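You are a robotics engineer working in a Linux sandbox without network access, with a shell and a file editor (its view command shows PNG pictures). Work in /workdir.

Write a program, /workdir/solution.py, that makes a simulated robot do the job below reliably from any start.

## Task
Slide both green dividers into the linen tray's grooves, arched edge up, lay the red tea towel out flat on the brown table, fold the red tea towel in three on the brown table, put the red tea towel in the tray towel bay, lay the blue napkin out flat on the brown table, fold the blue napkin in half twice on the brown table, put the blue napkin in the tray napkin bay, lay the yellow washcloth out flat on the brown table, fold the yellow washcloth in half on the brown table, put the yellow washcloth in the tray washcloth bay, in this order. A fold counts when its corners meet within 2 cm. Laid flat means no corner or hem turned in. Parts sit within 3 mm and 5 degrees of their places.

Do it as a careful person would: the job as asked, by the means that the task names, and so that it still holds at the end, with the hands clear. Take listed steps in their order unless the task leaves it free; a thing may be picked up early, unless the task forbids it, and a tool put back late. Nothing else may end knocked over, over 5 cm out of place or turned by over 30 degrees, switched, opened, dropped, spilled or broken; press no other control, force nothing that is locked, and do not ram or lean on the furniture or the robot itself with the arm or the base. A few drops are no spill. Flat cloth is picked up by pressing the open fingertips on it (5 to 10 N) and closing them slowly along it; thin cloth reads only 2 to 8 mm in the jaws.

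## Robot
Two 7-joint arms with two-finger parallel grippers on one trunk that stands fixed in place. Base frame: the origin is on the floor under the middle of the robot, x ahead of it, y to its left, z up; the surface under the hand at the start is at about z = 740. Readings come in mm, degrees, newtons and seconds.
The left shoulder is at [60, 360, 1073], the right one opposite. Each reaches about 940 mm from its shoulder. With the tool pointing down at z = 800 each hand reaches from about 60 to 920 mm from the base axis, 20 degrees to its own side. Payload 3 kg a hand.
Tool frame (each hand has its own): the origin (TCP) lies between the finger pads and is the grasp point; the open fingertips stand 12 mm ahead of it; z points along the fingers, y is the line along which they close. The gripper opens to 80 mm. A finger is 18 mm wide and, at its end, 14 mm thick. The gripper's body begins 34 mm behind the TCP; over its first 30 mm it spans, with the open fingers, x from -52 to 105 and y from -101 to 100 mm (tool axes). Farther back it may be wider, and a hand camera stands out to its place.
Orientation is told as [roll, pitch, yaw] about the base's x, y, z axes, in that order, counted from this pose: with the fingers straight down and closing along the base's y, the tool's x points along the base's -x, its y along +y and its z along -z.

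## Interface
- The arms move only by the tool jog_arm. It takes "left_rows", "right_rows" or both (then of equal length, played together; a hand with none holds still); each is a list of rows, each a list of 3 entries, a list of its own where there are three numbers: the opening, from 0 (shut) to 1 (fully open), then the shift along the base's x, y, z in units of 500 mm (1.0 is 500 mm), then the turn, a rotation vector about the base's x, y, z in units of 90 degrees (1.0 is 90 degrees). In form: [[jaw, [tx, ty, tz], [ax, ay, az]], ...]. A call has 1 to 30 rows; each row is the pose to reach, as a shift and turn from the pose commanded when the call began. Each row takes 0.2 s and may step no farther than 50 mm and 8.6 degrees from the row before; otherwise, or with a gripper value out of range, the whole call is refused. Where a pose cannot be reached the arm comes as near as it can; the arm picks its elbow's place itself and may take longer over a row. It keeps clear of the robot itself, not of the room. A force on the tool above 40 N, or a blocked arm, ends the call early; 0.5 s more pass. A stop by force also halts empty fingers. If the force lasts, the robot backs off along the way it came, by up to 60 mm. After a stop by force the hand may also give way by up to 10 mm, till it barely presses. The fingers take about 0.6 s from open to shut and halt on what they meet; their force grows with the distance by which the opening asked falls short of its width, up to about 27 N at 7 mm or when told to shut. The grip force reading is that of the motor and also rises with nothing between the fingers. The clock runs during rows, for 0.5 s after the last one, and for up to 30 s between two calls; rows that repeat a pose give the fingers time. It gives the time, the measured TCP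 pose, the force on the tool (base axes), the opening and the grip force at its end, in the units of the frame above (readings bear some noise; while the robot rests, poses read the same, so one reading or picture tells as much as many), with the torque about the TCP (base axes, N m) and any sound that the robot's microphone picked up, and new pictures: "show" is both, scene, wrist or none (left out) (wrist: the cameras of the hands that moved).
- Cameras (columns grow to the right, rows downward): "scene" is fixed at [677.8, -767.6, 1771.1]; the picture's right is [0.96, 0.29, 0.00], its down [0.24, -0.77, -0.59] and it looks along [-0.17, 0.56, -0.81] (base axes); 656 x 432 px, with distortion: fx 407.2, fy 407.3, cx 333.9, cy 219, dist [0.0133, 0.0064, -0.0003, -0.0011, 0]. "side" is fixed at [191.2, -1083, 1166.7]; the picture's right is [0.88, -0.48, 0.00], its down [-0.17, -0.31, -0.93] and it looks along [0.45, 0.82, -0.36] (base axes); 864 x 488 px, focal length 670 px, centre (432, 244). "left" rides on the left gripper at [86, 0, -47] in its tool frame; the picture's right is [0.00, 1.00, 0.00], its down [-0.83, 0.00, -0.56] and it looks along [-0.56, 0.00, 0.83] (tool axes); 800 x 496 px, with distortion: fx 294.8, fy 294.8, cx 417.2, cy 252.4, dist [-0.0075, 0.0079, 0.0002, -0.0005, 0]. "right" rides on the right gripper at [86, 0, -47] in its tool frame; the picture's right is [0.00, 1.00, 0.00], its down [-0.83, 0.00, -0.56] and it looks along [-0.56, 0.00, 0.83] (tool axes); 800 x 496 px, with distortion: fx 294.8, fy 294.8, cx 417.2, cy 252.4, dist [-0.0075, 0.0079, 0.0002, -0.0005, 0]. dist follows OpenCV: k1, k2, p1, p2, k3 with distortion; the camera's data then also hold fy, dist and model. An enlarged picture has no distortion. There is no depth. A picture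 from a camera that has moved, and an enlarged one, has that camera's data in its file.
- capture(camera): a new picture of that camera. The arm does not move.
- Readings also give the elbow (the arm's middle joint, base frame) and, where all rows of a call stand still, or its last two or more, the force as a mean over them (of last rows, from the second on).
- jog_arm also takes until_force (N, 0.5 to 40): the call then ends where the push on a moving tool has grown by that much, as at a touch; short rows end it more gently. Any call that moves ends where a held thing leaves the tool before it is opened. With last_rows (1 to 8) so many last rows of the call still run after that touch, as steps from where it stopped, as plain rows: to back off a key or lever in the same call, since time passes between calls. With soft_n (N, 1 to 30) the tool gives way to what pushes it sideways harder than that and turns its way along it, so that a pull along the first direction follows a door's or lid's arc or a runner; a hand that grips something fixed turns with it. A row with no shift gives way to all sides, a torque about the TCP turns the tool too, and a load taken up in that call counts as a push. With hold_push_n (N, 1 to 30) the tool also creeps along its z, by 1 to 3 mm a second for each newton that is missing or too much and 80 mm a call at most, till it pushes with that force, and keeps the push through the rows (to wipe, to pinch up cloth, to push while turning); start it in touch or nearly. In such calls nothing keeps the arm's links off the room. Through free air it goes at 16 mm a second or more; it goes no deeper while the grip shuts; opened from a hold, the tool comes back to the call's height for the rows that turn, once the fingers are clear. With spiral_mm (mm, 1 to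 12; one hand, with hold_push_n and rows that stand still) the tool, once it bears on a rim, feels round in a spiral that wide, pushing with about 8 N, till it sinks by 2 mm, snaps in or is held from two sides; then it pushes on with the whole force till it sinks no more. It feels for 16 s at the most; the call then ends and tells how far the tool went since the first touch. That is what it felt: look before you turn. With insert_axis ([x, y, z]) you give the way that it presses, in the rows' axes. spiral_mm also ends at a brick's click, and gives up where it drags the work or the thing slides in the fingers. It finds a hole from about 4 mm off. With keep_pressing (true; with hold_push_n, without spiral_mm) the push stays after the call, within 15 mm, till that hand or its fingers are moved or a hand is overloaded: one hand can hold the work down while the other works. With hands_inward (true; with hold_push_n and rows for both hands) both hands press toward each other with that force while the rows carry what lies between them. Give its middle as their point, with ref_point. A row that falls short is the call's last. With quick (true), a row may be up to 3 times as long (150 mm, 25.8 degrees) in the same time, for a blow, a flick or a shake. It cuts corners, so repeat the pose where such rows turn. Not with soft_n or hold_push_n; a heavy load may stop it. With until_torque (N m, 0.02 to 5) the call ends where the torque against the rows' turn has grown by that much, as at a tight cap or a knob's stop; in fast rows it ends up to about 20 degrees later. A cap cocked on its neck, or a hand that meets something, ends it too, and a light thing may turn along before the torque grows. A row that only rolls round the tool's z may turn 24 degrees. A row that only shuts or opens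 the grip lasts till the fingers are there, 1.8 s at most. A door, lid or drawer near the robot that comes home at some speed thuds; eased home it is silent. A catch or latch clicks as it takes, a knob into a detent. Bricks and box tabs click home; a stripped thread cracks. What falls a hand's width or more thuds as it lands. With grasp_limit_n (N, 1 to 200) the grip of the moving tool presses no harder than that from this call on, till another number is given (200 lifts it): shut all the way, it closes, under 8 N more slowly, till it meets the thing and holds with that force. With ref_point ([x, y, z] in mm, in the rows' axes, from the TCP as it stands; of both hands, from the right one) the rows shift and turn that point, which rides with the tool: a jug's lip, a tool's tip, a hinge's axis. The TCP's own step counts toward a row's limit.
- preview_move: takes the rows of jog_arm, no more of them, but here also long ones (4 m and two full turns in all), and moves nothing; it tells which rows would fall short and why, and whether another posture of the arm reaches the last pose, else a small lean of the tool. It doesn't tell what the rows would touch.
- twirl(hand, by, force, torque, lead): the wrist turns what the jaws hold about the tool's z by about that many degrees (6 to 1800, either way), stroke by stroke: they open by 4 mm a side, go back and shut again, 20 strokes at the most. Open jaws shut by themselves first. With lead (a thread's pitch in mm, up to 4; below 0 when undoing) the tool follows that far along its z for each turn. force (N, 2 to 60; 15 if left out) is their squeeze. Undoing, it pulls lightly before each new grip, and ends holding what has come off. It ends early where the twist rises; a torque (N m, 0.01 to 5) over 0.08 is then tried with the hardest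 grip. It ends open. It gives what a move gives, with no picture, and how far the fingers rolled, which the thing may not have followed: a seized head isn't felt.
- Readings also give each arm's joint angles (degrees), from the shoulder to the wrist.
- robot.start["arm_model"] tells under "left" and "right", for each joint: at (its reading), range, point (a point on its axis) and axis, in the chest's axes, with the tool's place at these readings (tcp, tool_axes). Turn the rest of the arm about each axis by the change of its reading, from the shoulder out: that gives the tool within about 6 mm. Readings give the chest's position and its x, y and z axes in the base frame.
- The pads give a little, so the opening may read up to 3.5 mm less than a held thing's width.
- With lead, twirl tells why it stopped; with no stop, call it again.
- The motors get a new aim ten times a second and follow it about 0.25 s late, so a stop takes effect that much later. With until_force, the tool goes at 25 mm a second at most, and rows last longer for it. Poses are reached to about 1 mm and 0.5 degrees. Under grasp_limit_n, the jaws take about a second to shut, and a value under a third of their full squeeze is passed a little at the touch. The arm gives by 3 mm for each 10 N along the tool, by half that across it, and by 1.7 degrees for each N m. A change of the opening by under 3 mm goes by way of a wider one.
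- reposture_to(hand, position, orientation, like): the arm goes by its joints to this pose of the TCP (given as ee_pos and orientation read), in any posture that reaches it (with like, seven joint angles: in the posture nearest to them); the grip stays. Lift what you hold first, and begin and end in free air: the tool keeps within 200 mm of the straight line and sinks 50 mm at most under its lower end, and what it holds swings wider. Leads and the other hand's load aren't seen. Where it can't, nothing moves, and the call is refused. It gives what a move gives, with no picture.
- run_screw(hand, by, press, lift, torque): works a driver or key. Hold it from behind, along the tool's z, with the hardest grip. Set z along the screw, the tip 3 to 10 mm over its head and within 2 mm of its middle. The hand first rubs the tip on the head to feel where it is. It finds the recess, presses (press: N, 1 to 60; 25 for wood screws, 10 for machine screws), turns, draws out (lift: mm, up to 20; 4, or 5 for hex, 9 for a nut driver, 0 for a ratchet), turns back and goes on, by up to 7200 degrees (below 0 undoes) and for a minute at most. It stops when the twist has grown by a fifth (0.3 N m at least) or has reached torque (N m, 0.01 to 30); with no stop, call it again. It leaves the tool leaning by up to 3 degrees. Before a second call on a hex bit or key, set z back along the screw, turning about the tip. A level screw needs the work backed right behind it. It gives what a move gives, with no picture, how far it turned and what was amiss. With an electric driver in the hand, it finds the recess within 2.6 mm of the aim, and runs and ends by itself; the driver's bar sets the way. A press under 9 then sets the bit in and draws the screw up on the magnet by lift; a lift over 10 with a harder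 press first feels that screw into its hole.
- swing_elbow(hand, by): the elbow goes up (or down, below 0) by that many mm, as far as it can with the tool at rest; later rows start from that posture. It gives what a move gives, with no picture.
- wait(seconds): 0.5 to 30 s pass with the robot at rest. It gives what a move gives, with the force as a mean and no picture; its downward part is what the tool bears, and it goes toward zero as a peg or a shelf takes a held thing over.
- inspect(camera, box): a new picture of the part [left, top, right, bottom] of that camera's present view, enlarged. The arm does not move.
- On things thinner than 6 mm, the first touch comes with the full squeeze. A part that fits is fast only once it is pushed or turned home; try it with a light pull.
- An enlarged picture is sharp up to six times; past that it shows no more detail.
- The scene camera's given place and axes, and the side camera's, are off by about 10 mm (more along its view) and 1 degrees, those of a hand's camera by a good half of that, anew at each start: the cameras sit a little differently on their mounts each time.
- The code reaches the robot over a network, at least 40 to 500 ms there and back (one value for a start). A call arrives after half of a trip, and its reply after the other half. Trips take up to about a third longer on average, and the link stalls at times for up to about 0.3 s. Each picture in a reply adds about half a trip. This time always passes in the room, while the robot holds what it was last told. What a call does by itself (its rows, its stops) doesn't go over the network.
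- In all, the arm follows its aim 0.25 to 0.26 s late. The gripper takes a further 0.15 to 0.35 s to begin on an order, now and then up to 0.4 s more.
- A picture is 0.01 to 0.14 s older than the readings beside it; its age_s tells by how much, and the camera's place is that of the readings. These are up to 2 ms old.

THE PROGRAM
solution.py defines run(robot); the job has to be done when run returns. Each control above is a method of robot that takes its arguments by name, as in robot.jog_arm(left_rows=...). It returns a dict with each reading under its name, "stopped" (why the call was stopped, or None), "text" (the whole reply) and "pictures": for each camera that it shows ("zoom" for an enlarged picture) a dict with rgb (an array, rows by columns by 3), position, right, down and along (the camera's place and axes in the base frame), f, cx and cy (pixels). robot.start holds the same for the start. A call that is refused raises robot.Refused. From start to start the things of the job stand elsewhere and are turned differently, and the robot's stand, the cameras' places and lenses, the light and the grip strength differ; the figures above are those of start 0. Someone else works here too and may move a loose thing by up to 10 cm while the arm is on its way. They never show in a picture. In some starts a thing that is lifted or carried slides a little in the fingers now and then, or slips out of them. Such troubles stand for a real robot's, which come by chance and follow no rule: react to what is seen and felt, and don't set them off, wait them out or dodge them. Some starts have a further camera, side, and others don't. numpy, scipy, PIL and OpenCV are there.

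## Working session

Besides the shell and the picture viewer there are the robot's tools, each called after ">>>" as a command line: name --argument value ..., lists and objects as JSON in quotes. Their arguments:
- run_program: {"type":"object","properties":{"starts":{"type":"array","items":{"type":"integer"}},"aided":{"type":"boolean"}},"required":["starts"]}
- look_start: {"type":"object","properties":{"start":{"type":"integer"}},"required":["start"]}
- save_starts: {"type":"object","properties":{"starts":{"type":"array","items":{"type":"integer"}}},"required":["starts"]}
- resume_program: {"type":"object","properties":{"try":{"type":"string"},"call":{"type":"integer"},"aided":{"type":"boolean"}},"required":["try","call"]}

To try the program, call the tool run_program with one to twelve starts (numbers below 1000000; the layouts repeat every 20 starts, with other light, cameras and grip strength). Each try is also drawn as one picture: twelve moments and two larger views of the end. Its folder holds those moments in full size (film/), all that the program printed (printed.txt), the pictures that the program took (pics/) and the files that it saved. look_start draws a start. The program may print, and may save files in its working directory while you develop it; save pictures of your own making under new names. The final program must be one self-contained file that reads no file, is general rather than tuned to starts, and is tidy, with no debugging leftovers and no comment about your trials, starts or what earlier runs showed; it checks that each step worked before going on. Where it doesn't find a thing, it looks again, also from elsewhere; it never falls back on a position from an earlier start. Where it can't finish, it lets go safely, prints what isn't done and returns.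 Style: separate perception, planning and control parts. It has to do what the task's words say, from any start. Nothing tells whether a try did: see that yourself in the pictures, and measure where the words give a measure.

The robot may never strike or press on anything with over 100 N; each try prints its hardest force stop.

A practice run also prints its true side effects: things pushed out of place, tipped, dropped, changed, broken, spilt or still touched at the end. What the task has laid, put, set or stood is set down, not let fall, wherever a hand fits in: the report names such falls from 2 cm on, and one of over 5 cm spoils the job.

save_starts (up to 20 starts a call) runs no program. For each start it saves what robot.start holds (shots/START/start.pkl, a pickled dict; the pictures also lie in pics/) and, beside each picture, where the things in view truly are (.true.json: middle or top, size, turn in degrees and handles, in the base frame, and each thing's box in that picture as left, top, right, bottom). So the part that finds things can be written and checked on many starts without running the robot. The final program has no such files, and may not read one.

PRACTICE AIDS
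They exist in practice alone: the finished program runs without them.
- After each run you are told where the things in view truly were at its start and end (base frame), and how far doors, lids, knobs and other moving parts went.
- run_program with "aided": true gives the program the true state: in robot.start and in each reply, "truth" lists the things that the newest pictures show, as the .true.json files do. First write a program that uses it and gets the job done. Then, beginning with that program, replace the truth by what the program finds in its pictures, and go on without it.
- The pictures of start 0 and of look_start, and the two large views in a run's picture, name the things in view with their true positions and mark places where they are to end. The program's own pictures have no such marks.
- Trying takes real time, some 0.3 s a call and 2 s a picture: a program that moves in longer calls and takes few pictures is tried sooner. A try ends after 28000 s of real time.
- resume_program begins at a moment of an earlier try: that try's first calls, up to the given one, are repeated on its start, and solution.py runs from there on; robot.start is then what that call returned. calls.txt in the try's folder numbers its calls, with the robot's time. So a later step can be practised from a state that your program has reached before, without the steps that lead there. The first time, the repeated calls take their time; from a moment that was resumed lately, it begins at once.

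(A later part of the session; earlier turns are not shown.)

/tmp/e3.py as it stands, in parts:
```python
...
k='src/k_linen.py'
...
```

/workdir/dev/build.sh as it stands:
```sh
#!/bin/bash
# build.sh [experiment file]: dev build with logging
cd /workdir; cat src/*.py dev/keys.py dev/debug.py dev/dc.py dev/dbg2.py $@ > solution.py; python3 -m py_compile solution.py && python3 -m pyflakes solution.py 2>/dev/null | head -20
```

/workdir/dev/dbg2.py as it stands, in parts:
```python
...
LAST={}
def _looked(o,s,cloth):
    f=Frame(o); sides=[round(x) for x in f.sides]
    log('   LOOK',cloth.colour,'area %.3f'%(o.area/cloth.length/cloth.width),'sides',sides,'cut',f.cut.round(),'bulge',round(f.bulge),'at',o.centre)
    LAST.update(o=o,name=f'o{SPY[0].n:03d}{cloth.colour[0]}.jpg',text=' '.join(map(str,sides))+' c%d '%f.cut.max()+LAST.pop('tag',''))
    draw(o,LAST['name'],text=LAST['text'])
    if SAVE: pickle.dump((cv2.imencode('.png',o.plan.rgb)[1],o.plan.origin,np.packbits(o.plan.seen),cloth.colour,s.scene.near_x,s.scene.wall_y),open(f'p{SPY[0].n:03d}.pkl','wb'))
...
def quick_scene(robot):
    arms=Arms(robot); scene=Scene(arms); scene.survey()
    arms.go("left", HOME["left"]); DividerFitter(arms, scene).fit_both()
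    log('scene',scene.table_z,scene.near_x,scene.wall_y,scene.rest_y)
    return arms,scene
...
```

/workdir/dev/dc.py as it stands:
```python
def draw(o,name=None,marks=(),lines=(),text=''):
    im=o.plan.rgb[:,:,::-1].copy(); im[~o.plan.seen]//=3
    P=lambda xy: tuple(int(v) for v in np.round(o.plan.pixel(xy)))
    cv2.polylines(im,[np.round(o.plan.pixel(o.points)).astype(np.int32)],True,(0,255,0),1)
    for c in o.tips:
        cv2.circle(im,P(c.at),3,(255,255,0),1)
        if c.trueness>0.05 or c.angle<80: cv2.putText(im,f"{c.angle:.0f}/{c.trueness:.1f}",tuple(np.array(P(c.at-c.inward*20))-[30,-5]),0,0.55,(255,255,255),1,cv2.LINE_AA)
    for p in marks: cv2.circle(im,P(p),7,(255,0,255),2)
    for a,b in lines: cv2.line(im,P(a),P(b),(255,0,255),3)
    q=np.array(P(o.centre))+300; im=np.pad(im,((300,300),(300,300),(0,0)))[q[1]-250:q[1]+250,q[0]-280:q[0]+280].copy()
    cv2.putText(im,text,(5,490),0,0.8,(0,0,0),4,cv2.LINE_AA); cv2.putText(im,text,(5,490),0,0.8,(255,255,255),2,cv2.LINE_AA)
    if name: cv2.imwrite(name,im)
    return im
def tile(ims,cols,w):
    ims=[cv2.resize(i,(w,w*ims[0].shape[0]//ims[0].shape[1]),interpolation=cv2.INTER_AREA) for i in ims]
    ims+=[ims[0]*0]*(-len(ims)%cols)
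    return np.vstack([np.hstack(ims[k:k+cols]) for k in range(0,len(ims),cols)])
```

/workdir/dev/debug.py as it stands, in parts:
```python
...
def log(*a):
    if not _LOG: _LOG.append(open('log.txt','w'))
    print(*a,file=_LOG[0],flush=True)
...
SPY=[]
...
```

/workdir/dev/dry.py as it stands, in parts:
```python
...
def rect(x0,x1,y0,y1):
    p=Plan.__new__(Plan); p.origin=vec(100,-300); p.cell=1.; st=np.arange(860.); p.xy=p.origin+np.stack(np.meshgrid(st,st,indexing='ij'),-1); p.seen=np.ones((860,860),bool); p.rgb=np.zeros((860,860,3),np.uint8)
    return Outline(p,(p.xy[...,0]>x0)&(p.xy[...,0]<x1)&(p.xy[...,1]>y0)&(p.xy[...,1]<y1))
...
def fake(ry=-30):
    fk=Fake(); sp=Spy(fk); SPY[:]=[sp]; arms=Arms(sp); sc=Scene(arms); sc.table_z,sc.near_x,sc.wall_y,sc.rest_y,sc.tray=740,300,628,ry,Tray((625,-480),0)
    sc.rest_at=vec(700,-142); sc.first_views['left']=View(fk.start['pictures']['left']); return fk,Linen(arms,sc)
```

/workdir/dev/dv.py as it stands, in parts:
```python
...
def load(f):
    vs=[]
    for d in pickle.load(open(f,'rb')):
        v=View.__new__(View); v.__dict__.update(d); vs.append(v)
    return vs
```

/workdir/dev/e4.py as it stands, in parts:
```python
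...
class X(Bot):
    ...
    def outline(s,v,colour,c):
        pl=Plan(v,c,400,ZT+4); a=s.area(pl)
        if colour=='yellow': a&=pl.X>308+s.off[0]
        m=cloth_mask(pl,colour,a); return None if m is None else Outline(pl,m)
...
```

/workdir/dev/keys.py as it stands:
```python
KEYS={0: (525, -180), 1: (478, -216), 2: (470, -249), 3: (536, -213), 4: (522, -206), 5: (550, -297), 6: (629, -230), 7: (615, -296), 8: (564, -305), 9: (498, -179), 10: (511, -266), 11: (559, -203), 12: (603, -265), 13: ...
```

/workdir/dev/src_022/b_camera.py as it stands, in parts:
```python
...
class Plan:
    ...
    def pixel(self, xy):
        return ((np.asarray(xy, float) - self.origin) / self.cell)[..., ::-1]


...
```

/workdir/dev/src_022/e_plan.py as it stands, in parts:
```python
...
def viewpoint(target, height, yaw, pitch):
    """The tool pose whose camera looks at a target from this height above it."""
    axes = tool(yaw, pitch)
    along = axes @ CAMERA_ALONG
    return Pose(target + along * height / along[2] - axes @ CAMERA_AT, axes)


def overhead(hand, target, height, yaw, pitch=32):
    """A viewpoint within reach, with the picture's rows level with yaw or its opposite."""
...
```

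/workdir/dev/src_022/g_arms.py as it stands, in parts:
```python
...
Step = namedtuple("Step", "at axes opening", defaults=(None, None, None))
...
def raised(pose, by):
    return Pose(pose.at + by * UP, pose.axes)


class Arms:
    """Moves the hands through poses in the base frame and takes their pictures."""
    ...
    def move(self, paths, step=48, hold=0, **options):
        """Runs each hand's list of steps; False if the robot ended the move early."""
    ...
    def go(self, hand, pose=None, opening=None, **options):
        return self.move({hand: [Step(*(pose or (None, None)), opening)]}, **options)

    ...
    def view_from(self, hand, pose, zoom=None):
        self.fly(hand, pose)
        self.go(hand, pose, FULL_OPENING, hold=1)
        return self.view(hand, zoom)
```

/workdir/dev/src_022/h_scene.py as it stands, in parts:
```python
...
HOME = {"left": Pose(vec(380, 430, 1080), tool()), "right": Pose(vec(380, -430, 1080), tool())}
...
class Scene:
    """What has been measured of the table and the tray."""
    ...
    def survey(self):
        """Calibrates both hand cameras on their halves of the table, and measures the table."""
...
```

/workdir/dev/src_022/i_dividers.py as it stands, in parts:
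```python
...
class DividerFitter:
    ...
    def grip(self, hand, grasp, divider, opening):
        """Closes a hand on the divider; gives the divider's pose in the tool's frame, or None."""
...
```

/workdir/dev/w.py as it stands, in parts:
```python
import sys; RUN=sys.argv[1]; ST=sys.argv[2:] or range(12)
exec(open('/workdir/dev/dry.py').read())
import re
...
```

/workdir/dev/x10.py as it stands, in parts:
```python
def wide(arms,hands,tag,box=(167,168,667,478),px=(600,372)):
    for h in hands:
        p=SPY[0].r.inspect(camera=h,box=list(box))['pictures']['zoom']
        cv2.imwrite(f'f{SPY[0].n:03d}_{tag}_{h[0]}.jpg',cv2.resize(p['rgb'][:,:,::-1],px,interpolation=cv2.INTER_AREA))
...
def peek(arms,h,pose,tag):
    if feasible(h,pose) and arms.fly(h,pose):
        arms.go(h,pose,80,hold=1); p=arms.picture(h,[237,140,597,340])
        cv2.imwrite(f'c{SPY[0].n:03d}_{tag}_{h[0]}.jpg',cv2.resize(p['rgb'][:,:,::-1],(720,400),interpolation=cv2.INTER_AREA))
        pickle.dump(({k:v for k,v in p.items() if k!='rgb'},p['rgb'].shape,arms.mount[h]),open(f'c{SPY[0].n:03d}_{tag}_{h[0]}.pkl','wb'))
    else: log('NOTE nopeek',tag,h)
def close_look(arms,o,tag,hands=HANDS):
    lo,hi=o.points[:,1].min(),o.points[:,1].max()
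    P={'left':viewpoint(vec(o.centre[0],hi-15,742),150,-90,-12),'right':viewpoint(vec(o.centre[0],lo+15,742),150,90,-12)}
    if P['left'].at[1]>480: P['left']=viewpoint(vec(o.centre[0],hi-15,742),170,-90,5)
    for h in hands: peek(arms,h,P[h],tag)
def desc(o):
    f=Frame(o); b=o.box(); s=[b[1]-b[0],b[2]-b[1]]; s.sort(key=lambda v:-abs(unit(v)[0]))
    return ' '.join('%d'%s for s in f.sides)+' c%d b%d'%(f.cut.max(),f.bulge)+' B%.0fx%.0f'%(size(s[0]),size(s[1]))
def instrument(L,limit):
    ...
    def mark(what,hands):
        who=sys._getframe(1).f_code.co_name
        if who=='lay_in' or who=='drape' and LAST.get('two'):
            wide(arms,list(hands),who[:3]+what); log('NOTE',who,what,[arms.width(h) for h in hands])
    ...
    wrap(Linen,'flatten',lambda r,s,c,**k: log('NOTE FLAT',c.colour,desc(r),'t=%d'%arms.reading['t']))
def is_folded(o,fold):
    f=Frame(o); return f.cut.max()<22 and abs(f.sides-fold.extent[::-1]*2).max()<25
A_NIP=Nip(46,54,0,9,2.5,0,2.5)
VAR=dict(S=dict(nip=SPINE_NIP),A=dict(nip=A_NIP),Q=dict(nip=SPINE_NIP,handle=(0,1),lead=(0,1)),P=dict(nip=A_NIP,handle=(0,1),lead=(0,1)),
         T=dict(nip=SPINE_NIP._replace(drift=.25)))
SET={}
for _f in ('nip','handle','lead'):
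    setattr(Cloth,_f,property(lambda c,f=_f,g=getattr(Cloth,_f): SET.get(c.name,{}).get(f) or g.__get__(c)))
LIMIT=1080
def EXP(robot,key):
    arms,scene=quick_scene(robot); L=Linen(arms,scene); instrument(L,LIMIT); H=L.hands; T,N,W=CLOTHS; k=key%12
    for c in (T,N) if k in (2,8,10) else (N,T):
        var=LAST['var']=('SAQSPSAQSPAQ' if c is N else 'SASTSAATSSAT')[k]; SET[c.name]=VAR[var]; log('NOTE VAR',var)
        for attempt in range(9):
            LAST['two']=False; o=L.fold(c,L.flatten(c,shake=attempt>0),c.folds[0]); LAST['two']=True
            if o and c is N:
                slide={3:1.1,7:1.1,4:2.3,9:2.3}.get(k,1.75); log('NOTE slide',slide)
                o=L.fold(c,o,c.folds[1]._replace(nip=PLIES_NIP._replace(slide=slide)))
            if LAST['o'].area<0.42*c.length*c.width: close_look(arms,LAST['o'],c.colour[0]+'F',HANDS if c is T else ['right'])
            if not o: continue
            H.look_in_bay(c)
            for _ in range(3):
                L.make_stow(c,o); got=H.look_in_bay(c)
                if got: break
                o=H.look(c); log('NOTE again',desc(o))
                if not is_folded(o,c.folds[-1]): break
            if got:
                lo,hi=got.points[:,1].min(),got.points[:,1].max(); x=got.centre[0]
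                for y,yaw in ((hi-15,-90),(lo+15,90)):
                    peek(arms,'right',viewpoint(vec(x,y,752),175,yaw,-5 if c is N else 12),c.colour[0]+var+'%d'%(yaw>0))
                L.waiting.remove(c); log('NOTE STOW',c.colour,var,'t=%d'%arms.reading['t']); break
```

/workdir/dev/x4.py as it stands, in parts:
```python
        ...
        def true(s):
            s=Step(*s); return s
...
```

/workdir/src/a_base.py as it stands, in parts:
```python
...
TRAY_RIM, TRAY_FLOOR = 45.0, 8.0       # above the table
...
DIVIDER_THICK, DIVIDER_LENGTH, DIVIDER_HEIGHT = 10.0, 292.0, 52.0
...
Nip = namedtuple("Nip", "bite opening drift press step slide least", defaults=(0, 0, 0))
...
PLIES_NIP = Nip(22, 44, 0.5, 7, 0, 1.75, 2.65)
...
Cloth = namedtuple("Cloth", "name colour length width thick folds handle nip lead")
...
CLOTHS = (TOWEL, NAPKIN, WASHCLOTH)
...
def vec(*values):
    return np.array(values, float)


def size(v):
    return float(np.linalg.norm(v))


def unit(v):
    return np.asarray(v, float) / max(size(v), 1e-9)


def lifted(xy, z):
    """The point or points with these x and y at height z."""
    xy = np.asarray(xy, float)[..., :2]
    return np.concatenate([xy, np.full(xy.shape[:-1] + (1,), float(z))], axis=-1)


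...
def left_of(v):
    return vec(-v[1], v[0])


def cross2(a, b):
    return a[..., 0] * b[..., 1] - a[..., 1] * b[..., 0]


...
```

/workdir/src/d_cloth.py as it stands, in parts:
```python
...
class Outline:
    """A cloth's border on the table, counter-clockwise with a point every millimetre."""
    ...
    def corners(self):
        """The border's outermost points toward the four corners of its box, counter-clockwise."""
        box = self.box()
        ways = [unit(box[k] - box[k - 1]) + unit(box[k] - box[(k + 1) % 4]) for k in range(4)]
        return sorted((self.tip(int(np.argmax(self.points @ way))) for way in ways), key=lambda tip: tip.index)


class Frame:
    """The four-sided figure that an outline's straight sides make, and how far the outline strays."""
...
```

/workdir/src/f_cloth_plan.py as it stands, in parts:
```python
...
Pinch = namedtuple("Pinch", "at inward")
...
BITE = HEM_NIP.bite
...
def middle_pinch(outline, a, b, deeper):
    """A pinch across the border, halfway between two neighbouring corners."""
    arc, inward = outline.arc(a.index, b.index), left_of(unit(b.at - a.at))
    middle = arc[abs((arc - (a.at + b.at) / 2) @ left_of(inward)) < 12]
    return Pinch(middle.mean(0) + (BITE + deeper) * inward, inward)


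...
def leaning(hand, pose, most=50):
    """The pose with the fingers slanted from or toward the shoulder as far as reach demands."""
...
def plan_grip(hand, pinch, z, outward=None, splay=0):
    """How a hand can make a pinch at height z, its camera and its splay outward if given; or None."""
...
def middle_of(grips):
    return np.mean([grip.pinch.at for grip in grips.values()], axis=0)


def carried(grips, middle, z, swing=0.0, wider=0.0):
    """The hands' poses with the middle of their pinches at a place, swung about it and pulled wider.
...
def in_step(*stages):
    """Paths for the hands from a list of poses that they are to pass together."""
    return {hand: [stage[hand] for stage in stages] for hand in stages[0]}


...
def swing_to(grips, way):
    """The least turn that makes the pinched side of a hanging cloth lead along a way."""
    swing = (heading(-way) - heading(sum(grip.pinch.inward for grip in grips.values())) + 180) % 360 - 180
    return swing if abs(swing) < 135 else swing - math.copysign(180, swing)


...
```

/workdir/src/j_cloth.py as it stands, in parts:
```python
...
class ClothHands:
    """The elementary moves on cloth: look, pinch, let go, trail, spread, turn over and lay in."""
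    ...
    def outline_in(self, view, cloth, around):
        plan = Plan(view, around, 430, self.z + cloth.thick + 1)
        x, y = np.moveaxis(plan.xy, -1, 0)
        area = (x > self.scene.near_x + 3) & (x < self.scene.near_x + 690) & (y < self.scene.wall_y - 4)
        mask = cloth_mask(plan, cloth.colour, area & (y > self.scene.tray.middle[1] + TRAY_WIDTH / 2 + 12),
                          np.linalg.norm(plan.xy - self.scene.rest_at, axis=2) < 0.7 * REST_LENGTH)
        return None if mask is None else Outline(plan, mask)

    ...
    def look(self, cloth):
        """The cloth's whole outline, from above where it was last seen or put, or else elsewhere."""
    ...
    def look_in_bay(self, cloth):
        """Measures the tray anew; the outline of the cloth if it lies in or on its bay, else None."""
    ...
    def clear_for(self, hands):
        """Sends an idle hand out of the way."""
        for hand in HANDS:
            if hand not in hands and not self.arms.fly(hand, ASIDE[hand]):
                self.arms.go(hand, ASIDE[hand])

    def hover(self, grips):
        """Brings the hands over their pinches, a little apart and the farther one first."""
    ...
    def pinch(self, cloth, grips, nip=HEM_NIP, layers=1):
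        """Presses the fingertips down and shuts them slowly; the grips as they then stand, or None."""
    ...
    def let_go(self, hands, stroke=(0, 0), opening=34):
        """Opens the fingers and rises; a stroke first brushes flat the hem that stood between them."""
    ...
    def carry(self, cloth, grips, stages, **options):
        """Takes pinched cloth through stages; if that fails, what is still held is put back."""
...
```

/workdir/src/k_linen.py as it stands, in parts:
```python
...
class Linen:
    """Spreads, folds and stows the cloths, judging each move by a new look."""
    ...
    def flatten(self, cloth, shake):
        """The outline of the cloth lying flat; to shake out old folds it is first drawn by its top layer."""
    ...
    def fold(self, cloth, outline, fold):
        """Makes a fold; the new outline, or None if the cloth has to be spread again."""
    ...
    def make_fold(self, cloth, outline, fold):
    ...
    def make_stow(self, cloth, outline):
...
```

```bash
cd /workdir; sed -n 66,90p src/i_dividers.py; grep -n "def rest_border" -A8 src/*.py; python3 - <<'E'
import json,glob,numpy as np
for s in range(20):
    T={}
    for f in glob.glob(f'/workdir/shots/{s}/**/*.true.json',recursive=True):
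        j=json.load(open(f))
        for t in (j if isinstance(j,list) else j.get('things',[])): T[t['name']]=t
    print(s,[(k[:9],[round(x) for x in v['centre'][:2]],v.get('yaw')) for k,v in T.items() if 'rest' in k or 'divider' in k])
E
grep -h "FLAT" runs/02[0-5]_start*/log.txt | wc -l; for s in 0 1 2 3 4 5 6 7 8 9 10 11; do echo $s $(grep -h -m1 "FLAT blue" runs/025_start$s/log.txt | sed 's/.*t=//') $(grep -h -m1 "FLAT red" runs/025_start$s/log.txt | sed 's/.*t=//') $(grep -h -B1 -m1 "^scene" runs/025_start$s/log.txt | grep -o "t=[0-9]*"); done
```

```text
    def find_loose(self):
        """The pose of a divider that is in no groove yet; a standing one if there is one."""
        places = self.hints[:1] + [self.clear_spot + (220, -120), self.scene.tray.middle, self.clear_spot]
        for variant, place in enumerate(places):
            view = self.arms.view_from("right", overhead("right", lifted(place, self.rim_z), 330, 180))
            for spot in sorted(self.loose_patches(view), key=lambda patch: size(patch[0] - place) > 120):
                found = list(filter(self.is_loose, self.measure(*spot, variant=variant)))
                if found:
                    found.sort(key=lambda divider: (not is_standing(divider), divider.at[0]))
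                    self.hints = [divider.at[:2] for divider in found[1:]]
                    if self.scene.rest_y is None:
                        self.scene.rest_y = rest_border(found)
                        self.scene.rest_at = np.mean([divider.at[:2] for divider in found], axis=0)
                    return found[0]
        raise Unfinished("a divider was not found")

    # Handling.

    def grip(self, hand, grasp, divider, opening):
        """Closes a hand on the divider; gives the divider's pose in the tool's frame, or None."""
        arms = self.arms
        arms.move({hand: [raised(grasp, 110), Step(*raised(grasp, 45), opening)]}, hold=1)
        arms.settle(hand, raised(grasp, 45), within=1.5)
        if arms.go(hand, grasp, step=6, hold=1, until_force=8) or size(arms.pose(hand).at - grasp.at) < 5:
src/e_plan.py:181:def rest_border(dividers):
src/e_plan.py-182-    """The largest y that the rest under these standing dividers can reach."""
src/e_plan.py-183-    return max(d.at[1] + abs(d.axes[1, :2]) @ (REST_WIDTH / 2 - 24, REST_LENGTH / 2)
src/e_plan.py-184-               for d in dividers)
src/e_plan.py-185-
0 [('tray divi', [827, -142], 1.0), ('slotted r', [803, -142], -89.0)]
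1 [('tray divi', [699, -147], 9.0), ('slotted r', [675, -151], -81.0)]
2 [('tray divi', [726, -133], 24.0), ('slotted r', [704, -142], -66.0)]
3 [('tray divi', [692, -118], 0.0), ('slotted r', [668, -118], -90.0)]
4 [('tray divi', [776, -75], -1.0), ('slotted r', [752, -75], -91.0)]
5 [('tray divi', [834, -129], 2.0), ('slotted r', [810, -130], -88.0)]
6 [('tray divi', [821, -129], 16.0), ('slotted r', [798, -136], -74.0)]
7 [('tray divi', [838, -132], 7.0), ('slotted r', [814, -135], -83.0)]
8 [('tray divi', [661, -144], 20.0), ('slotted r', [638, -152], -70.0)]
9 [('tray divi', [745, -143], -20.0), ('slotted r', [722, -135], -110.0)]
10 [('tray divi', [812, -159], -9.0), ('slotted r', [789, -156], -99.0)]
11 [('tray divi', [808, -129], 16.0), ('slotted r', [785, -136], -74.0)]
12 [('tray divi', [698, -159], -1.0), ('slotted r', [674, -158], -91.0)]
13 [('tray divi', [737, -89], -11.0), ('slotted r', [713, -85], -101.0)]
14 [('tray divi', [761, -76], 13.0), ('slotted r', [738, -82], -77.0)]
15 [('tray divi', [767, -137], -6.0), ('slotted r', [743, -135], -96.0)]
16 [('tray divi', [758, -136], 27.0), ('slotted r', [736, -147], -63.0)]
17 [('tray divi', [811, -157], -6.0), ('slotted r', [787, -154], -96.0)]
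18 [('tray divi', [726, -138], -26.0), ('slotted r', [705, -128], -116.0)]
19 [('tray divi', [758, -139], -26.0), ('slotted r', [736, -128], -116.0)]
38
0 401
1 397
2 891 515
3 329
4 516
5 398 1006
6 316
7 317 833
8 695 387
9 479
10 674 412
11 313
```

```bash
cd /workdir; cp -r src dev/src_025; PYTHONPATH=dev python3 - <<'E'
import re
s=open('dev/x10.py').read()
head=s[:s.index("def is_folded(o,fold)")]
open('dev/xc.py','w').write(head)
open('dev/x11.py','w').write(head+'''
def is_folded(o,fold):
    f=Frame(o); return f.cut.max()<22 and abs(f.sides-fold.extent[::-1]*2).max()<25
A_NIP=Nip(46,54,0,9,2.5); C_NIP=Nip(38,46,0,9,2.5)
OPT=dict(rel='u',inset=13.5)
def line_pinches(outline, frame, fold):
    before, a, b, after = frame.corners
    first, last = a + fold.share * (before - a), b + fold.share * (after - b)
    along, offsets = unit(last - first), outline.points - first
    runs = offsets[abs(cross2(along, offsets)) < fold.nip.bite] @ along
    far = runs > size(last - first) / 2
    return [Pinch(first + run * along + fold.nip.bite * left_of(along), left_of(along))
            for run in (np.median(runs[~far]) + (OPT['inset'] if fold.nip.slide else 13.5), np.median(runs[far]) - (10.5 if fold.nip.slide else 13.5))]
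def unpinch(H,hands,back,press,wide=40):
    """opens with the pad on the side 'back' standing still"""
    arms=H.arms
    def stage(w): return {h:Step(arms.aim[h].at-lifted(back,0)*(w-3)/2,arms.aim[h].axes,w) for h in hands}
    if press:
        arms.move({h:[Step()] for h in hands},hold=4,hold_push_n=press,insert_axis=[0,0,-1])
        H.mark('pressed',hands)
    ws=[12,12,20,20,28,28,wide,wide,wide]
    arms.move(in_step(*[stage(w) for w in ws]))
    H.mark('open',hands)
    arms.move({h:[leaning(h,raised(arms.aim[h],25))] for h in hands},step=14)
    arms.move({h:[leaning(h,raised(arms.aim[h],100))] for h in hands})
def touch_down(laying,start,hang,end,floor,low):
    return [laying(start,floor+hang+10),laying(start+42,floor+hang-20),laying(end-14,floor+30),laying(end,floor+low)]
def release(H,cloth,grips,way,stroke):
    rel=OPT['rel']
    if rel=='s': H.let_go(grips,stroke*way,22)
    else: unpinch(H,list(grips),-way,4*(rel=='u'))
def lay_in(self, cloth, grips, depth):
    tray, start = self.scene.tray, middle_of(grips)
    inward = unit(sum(grip.pinch.inward for grip in grips.values()))
    axis, room = (tray.across, 140) if cloth.lead[1] else (tray.along, 84)
    bay, way = tray.bay(CLOTHS.index(cloth)), axis * np.sign(axis @ cloth.lead)
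    hang = depth - cloth.nip.bite
    end, clear = hang - depth / 2 + 3, TRAY_FLOOR + DIVIDER_HEIGHT + hang + 35
    def lifting(run, height): return carried(grips, start + run * inward, self.z + height, 0, self.TAUT)
    def laying(run, height): return carried(grips, bay + run * way, self.z + height, swing_to(grips, way), self.TAUT)
    if not self.carry(cloth, grips, [lifting(0, 24), lifting(0.3 * hang, 0.7 * hang), lifting(0.6 * hang, hang + 10), lifting(0.6 * hang, clear)], step=28): return False
    self.mark("hang", grips); first=-min(room,depth/2+55)
    if not self.carry(cloth, grips, [laying(first+40, clear),laying(first+40,TRAY_FLOOR+hang+18),laying(first,TRAY_FLOOR+hang+14)], step=24, hold=1): return False
    self.mark("over", grips)
    if not self.carry(cloth, grips, touch_down(laying,first,hang,end,TRAY_FLOOR,14), step=20): return False
    self.mark("down", grips)
    release(self,cloth,grips,way,min(cloth.nip.bite - 10, room - 32 - end))
    return True
ClothHands.lay_in=lay_in
def top_look(H,c,tag):
    arms=H.arms; spot=H.places[c]; H.clear_for(['right'])
    v=arms.view_from('right',overhead('right',lifted(spot,H.z),290,180),0.6)
    o=H.outline_in(v,c,spot)
    if not o or o.cut_off: o=H.look(c)
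    H.places[c]=o.centre; LAST.update(o=o,name='last.jpg',text='')
    i,j=np.round(o.plan.pixel(o.centre)).astype(int)[::-1]
    im=cv2.resize(o.plan.rgb[i-115:i+115,j-115:j+115,::-1],None,fx=2,fy=2,interpolation=cv2.INTER_CUBIC)
    cv2.putText(im,desc(o),(5,452),0,.65,(255,255,255),2); cv2.imwrite(f't{SPY[0].n:03d}_{tag}.jpg',im); log('NOTE top',tag,desc(o))
    close_look(arms,o,tag,['right']); return o
def trial(L,c,o,kind,rel):
    H=L.hands; arms=H.arms; OPT['rel']=rel
    for more in (0,6):
        nip=C_NIP if kind=='C' else A_NIP; nip=nip._replace(bite=nip.bite+more,opening=nip.opening+more)
        fr=Frame(o,(0,1) if kind=='P' else (1,0)); depth=fr.sides[1::2].mean()
        if kind=='C':
            w=unit(fr.corners[0]-fr.corners[2]); tip=o.points[np.argmax(-o.points@w)]; depth=np.ptp(o.points@w)
            p=Pinch(fr.corners[2]+w*((tip-fr.corners[2])@w+nip.bite),w)
        else: p=middle_pinch(o,*fr.tips[1:3],nip.bite-BITE)
        g=plan_grip('right',p,H.z,vec(-1,-1)); grips={'right':g}
        if not (g and H.hover(grips)): log('NOTE nogrip'); return o
        if H.pinch(c,grips,nip,4): break
        o=top_look(H,c,kind+'miss')
    else: return o
    hang=depth-nip.bite; way=-p.inward; centre=vec(450,20); end=hang-depth/2
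    def lifting(run,height): return carried(grips,p.at+run*p.inward,H.z+height)
    def laying(run,height): return carried(grips,centre+run*way,H.z+height)
    if rel=='0':
        unpinch(H,['right'],p.inward,0); return top_look(H,c,kind+rel)
    first=-depth/2-(55 if kind!='C' else 25)
    ok=H.carry(c,grips,[lifting(0,24),lifting(.3*hang,.7*hang),lifting(.6*hang,hang+10),lifting(.6*hang,hang+60),laying(first+40,hang+60),laying(first,hang+14)],step=26,hold=1)
    if ok:
        wide(arms,['right'],kind+'hang'); ok=H.carry(c,grips,touch_down(laying,first,hang,end,0,16 if rel=='s' else 12),step=20)
    if ok:
        wide(arms,['right'],kind+'down'); release(H,c,grips,way,nip.bite-10); H.places[c]=centre
    return top_look(H,c,kind+rel)
LIMIT=560
PLAN={0:'L Au Cu As',5:'L Cu Pu Cs',6:'L Pu Au Ps',7:'L As Cn Au',10:'L An Cu A0',11:'L A0 Au Cu',17:'F Au Pn Cu',15:'F Cu An As',16:'L Cs Au Pu',1:'u',3:'s',8:'u'}
def EXP(robot,key):
    plan=PLAN[key].split(); T,N,W=CLOTHS
    if len(plan)==1:
        arms,scene=quick_scene(robot); L=Linen(arms,scene); instrument(L,LIMIT); H=L.hands; OPT['rel']=plan[0]; LAST['var']=plan[0]
        T=CLOTHS[0]; Cloth.nip=property(lambda c:A_NIP)
        o=L.fold(T,L.flatten(T,shake=False),T.folds[0]); close_look(arms,LAST['o'],'rF'); LAST['two']=True
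        H.look_in_bay(T); L.make_stow(T,o); got=H.look_in_bay(T)
        lo,hi=got.points[:,1].min(),got.points[:,1].max(); x=got.centre[0]
        for y,yaw in ((hi-15,-90),(lo+15,90)): peek(arms,'right',viewpoint(vec(x,y,752),175,yaw,12),'r%d'%(yaw>0))
        return
    arms,scene=bare_scene(robot); L=Linen(arms,scene); instrument(L,LIMIT-90); H=L.hands
    f1=N.folds[0]._replace(share=.514 if plan[0]=='L' else .5); OPT['inset']=9.5 if plan[0]=='L' else 13.5
    o=L.fold(N,L.flatten(N,shake=False),f1); LAST['two']=True
    L.make_fold(N,o,N.folds[1]._replace(nip=PLIES_NIP._replace(least=0))); LAST['two']=False
    H.clear_for(['right']); o=top_look(H,N,'F'+plan[0])
    for t in plan[1:]:
        if arms.reading['t']<LIMIT and o.area<.42*290*290: o=trial(L,N,o,*t)
def bare_scene(robot):
    arms=Arms(robot); scene=Scene(arms); scene.survey(); arms.go("left", HOME["left"]); scene.rest_y=40; scene.rest_at=vec(780,-140)
    log('scene',scene.table_z,scene.near_x,scene.wall_y,scene.rest_y); return arms,scene
''')
E
dev/build.sh dev/x11.py; cat > /tmp/d7.py <<'E'
exec(open('/workdir/dev/dry.py').read())
O={k:(c,dict(c.__dict__)) for k,c in (('L',Linen),('H',ClothHands))}
for key in map(int,sys.argv[1:]):
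    for c,d in O.values():
        for n,f in d.items():
            if callable(f): setattr(c,n,f)
    fk,L=fake(); bare_scene=quick_scene=lambda r:(L.arms,L.scene); state={}
    fk.r.update(left_ft_torque=[0,0,0],right_ft_torque=[0,0,0])
    def lk(s,c):
        tag=LAST.get('tag') or ('B' if not state.get((c,'first')) else None); state[c,'first']=1
        if tag and len(tag)==2 and tag[0] in 'rb': tag={'r':'F3','b':'F4'}[tag[0]]
        if sys._getframe(1).f_code.co_name=='top_look': tag='F4'
        R={('red',None):(355,775,10,262),('red','F3'):(342,482,10,262),('blue',None):(352,642,10,300),('blue','F2'):(410,700,116,266),('blue','F4'):(362,507,-72,72),('yellow',None):(352,612,10,270),('yellow','F2'):(342,476,-130,130)}
        o=rect(*R.get((c.colour,tag),(400,600,50,300))); _looked(o,s,c); return o
    def lb(s,c):
        s.clear_for(['right']); n=state[c]=state.get(c,0)+1
        if n in(1,): return None
        b=s.scene.tray.bay(CLOTHS.index(c)); e=vec(*c.folds[-1].extent)/2
        o=rect(500-e[0],500+e[0],-e[1],e[1]); p=o.plan; p.origin=p.origin+b-(500,0); p.xy=p.xy+b-(500,0); return Outline(p,o.mask)
    SAVE=False; ClothHands.look=lk; ClothHands.look_in_bay=lb; Linen.make_room=lambda s,c:None; LIMIT=5000; ClothHands.outline_in=lambda *a:None
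    fk.start['pictures']['zoom']=fk.start['pictures']['left']
    EXP(SPY[0],key); print(key,round(fk.r['t']),len(fk.worst),*fk.worst[:14],sep='\n  ')
E
cd /tmp; python3 d7.py 0 5 6 10 1 3; grep NOTE /tmp/log.txt | grep -v "lay_in\|drape" | cut -c1-60 | tr '\n' ';'
```

```text
0
  179
  0
5
  179
  0
6
  177
  0
10
  171
  0
1
  114
  0
3
  111
  0
NOTE FLAT blue 288 288 288 288 c0 b0 B288x288 t=26;NOTE FOLD blue 2 True 148 288 148 288 c0 b0 B288x148 t=50;NOTE top FL 142 143 142 143 c0 b0 B143x142;NOTE top Au 142 143 142 143 c0 b0 B143x142;NOTE top Cu 142 143 142 143 c0 b0 B143x142;NOTE top As 142 143 142 143 c0 b0 B143x142;NOTE FLAT blue 288 288 288 288 c0 b0 B288x288 t=26;NOTE FOLD blue 2 True 148 288 148 288 c0 b0 B288x148 t=50;NOTE top FL 142 143 142 143 c0 b0 B143x142;NOTE top Cu 142 143 142 143 c0 b0 B143x142;NOTE top Pu 142 143 142 143 c0 b0 B143x142;NOTE top Cs 142 143 142 143 c0 b0 B143x142;NOTE FLAT blue 288 288 288 288 c0 b0 B288x288 t=26;NOTE FOLD blue 2 True 148 288 148 288 c0 b0 B288x148 t=50;NOTE top FL 142 143 142 143 c0 b0 B143x142;NOTE top Pu 142 143 142 143 c0 b0 B143x142;NOTE top Au 142 143 142 143 c0 b0 B143x142;NOTE top Ps 142 143 142 143 c0 b0 B143x142;NOTE FLAT blue 288 288 288 288 c0 b0 B288x288 t=26;NOTE FOLD blue 2 True 148 288 148 288 c0 b0 B288x148 t=50;NOTE top FL 142 143 142 143 c0 b0 B143x142;NOTE top An 142 143 142 143 c0 b0 B143x142;NOTE top Cu 142 143 142 143 c0 b0 B143x142;NOTE top A0 142 143 142 143 c0 b0 B143x142;NOTE FLAT red 250 418 250 418 c0 b0 B418x250 t=27;NOTE FOLD red 3 True 250 138 250 138 c0 b0 B138x250 t=61;NOTE BAY red None [ 625. -480.] 0;NOTE BAY red 250 138 250 138 c0 b0 B138x250 [ 625. -480.] 0;NOTE FLAT red 250 418 250 418 c0 b0 B418x250 t=27;NOTE FOLD red 3 True 250 138 250 138 c0 b0 B138x250 t=61;NOTE BAY red None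 [ 625. -480.] 0;NOTE BAY red 250 138 250 138 c0 b0 B138x250 [ 625. -480.] 0;
```

```bash
cd /workdir; PYTHONPATH=dev python3 - <<'E'
s=open('dev/x11.py').read()
a=s.index("    if press:\n"); b=s.index("    H.mark('open',hands)")
s=s[:a]+'''    ws=[12,12,20,20,28,28,wide,wide,wide]
    if press:
        arms.move({h:[Step()] for h in hands},hold=6,hold_push_n=press,insert_axis=[0,0,-1])
        arms.move(in_step(*[stage(w) for w in ws]),hold_push_n=press,insert_axis=[0,0,-1])
    else: arms.move(in_step(*[stage(w) for w in ws]))
    if len(hands)==1: wide(arms,hands,'open')
'''.replace("wide,wide,wide","to,to,to")+s[b:]
s=s.replace("press,wide=40","press,to=40")
open('dev/x11.py','w').write(s)
E
dev/build.sh dev/x11.py; cd /tmp; python3 d7.py 0 10 1
```

```text
0
  179
  0
10
  172
  0
1
  114
  0
```

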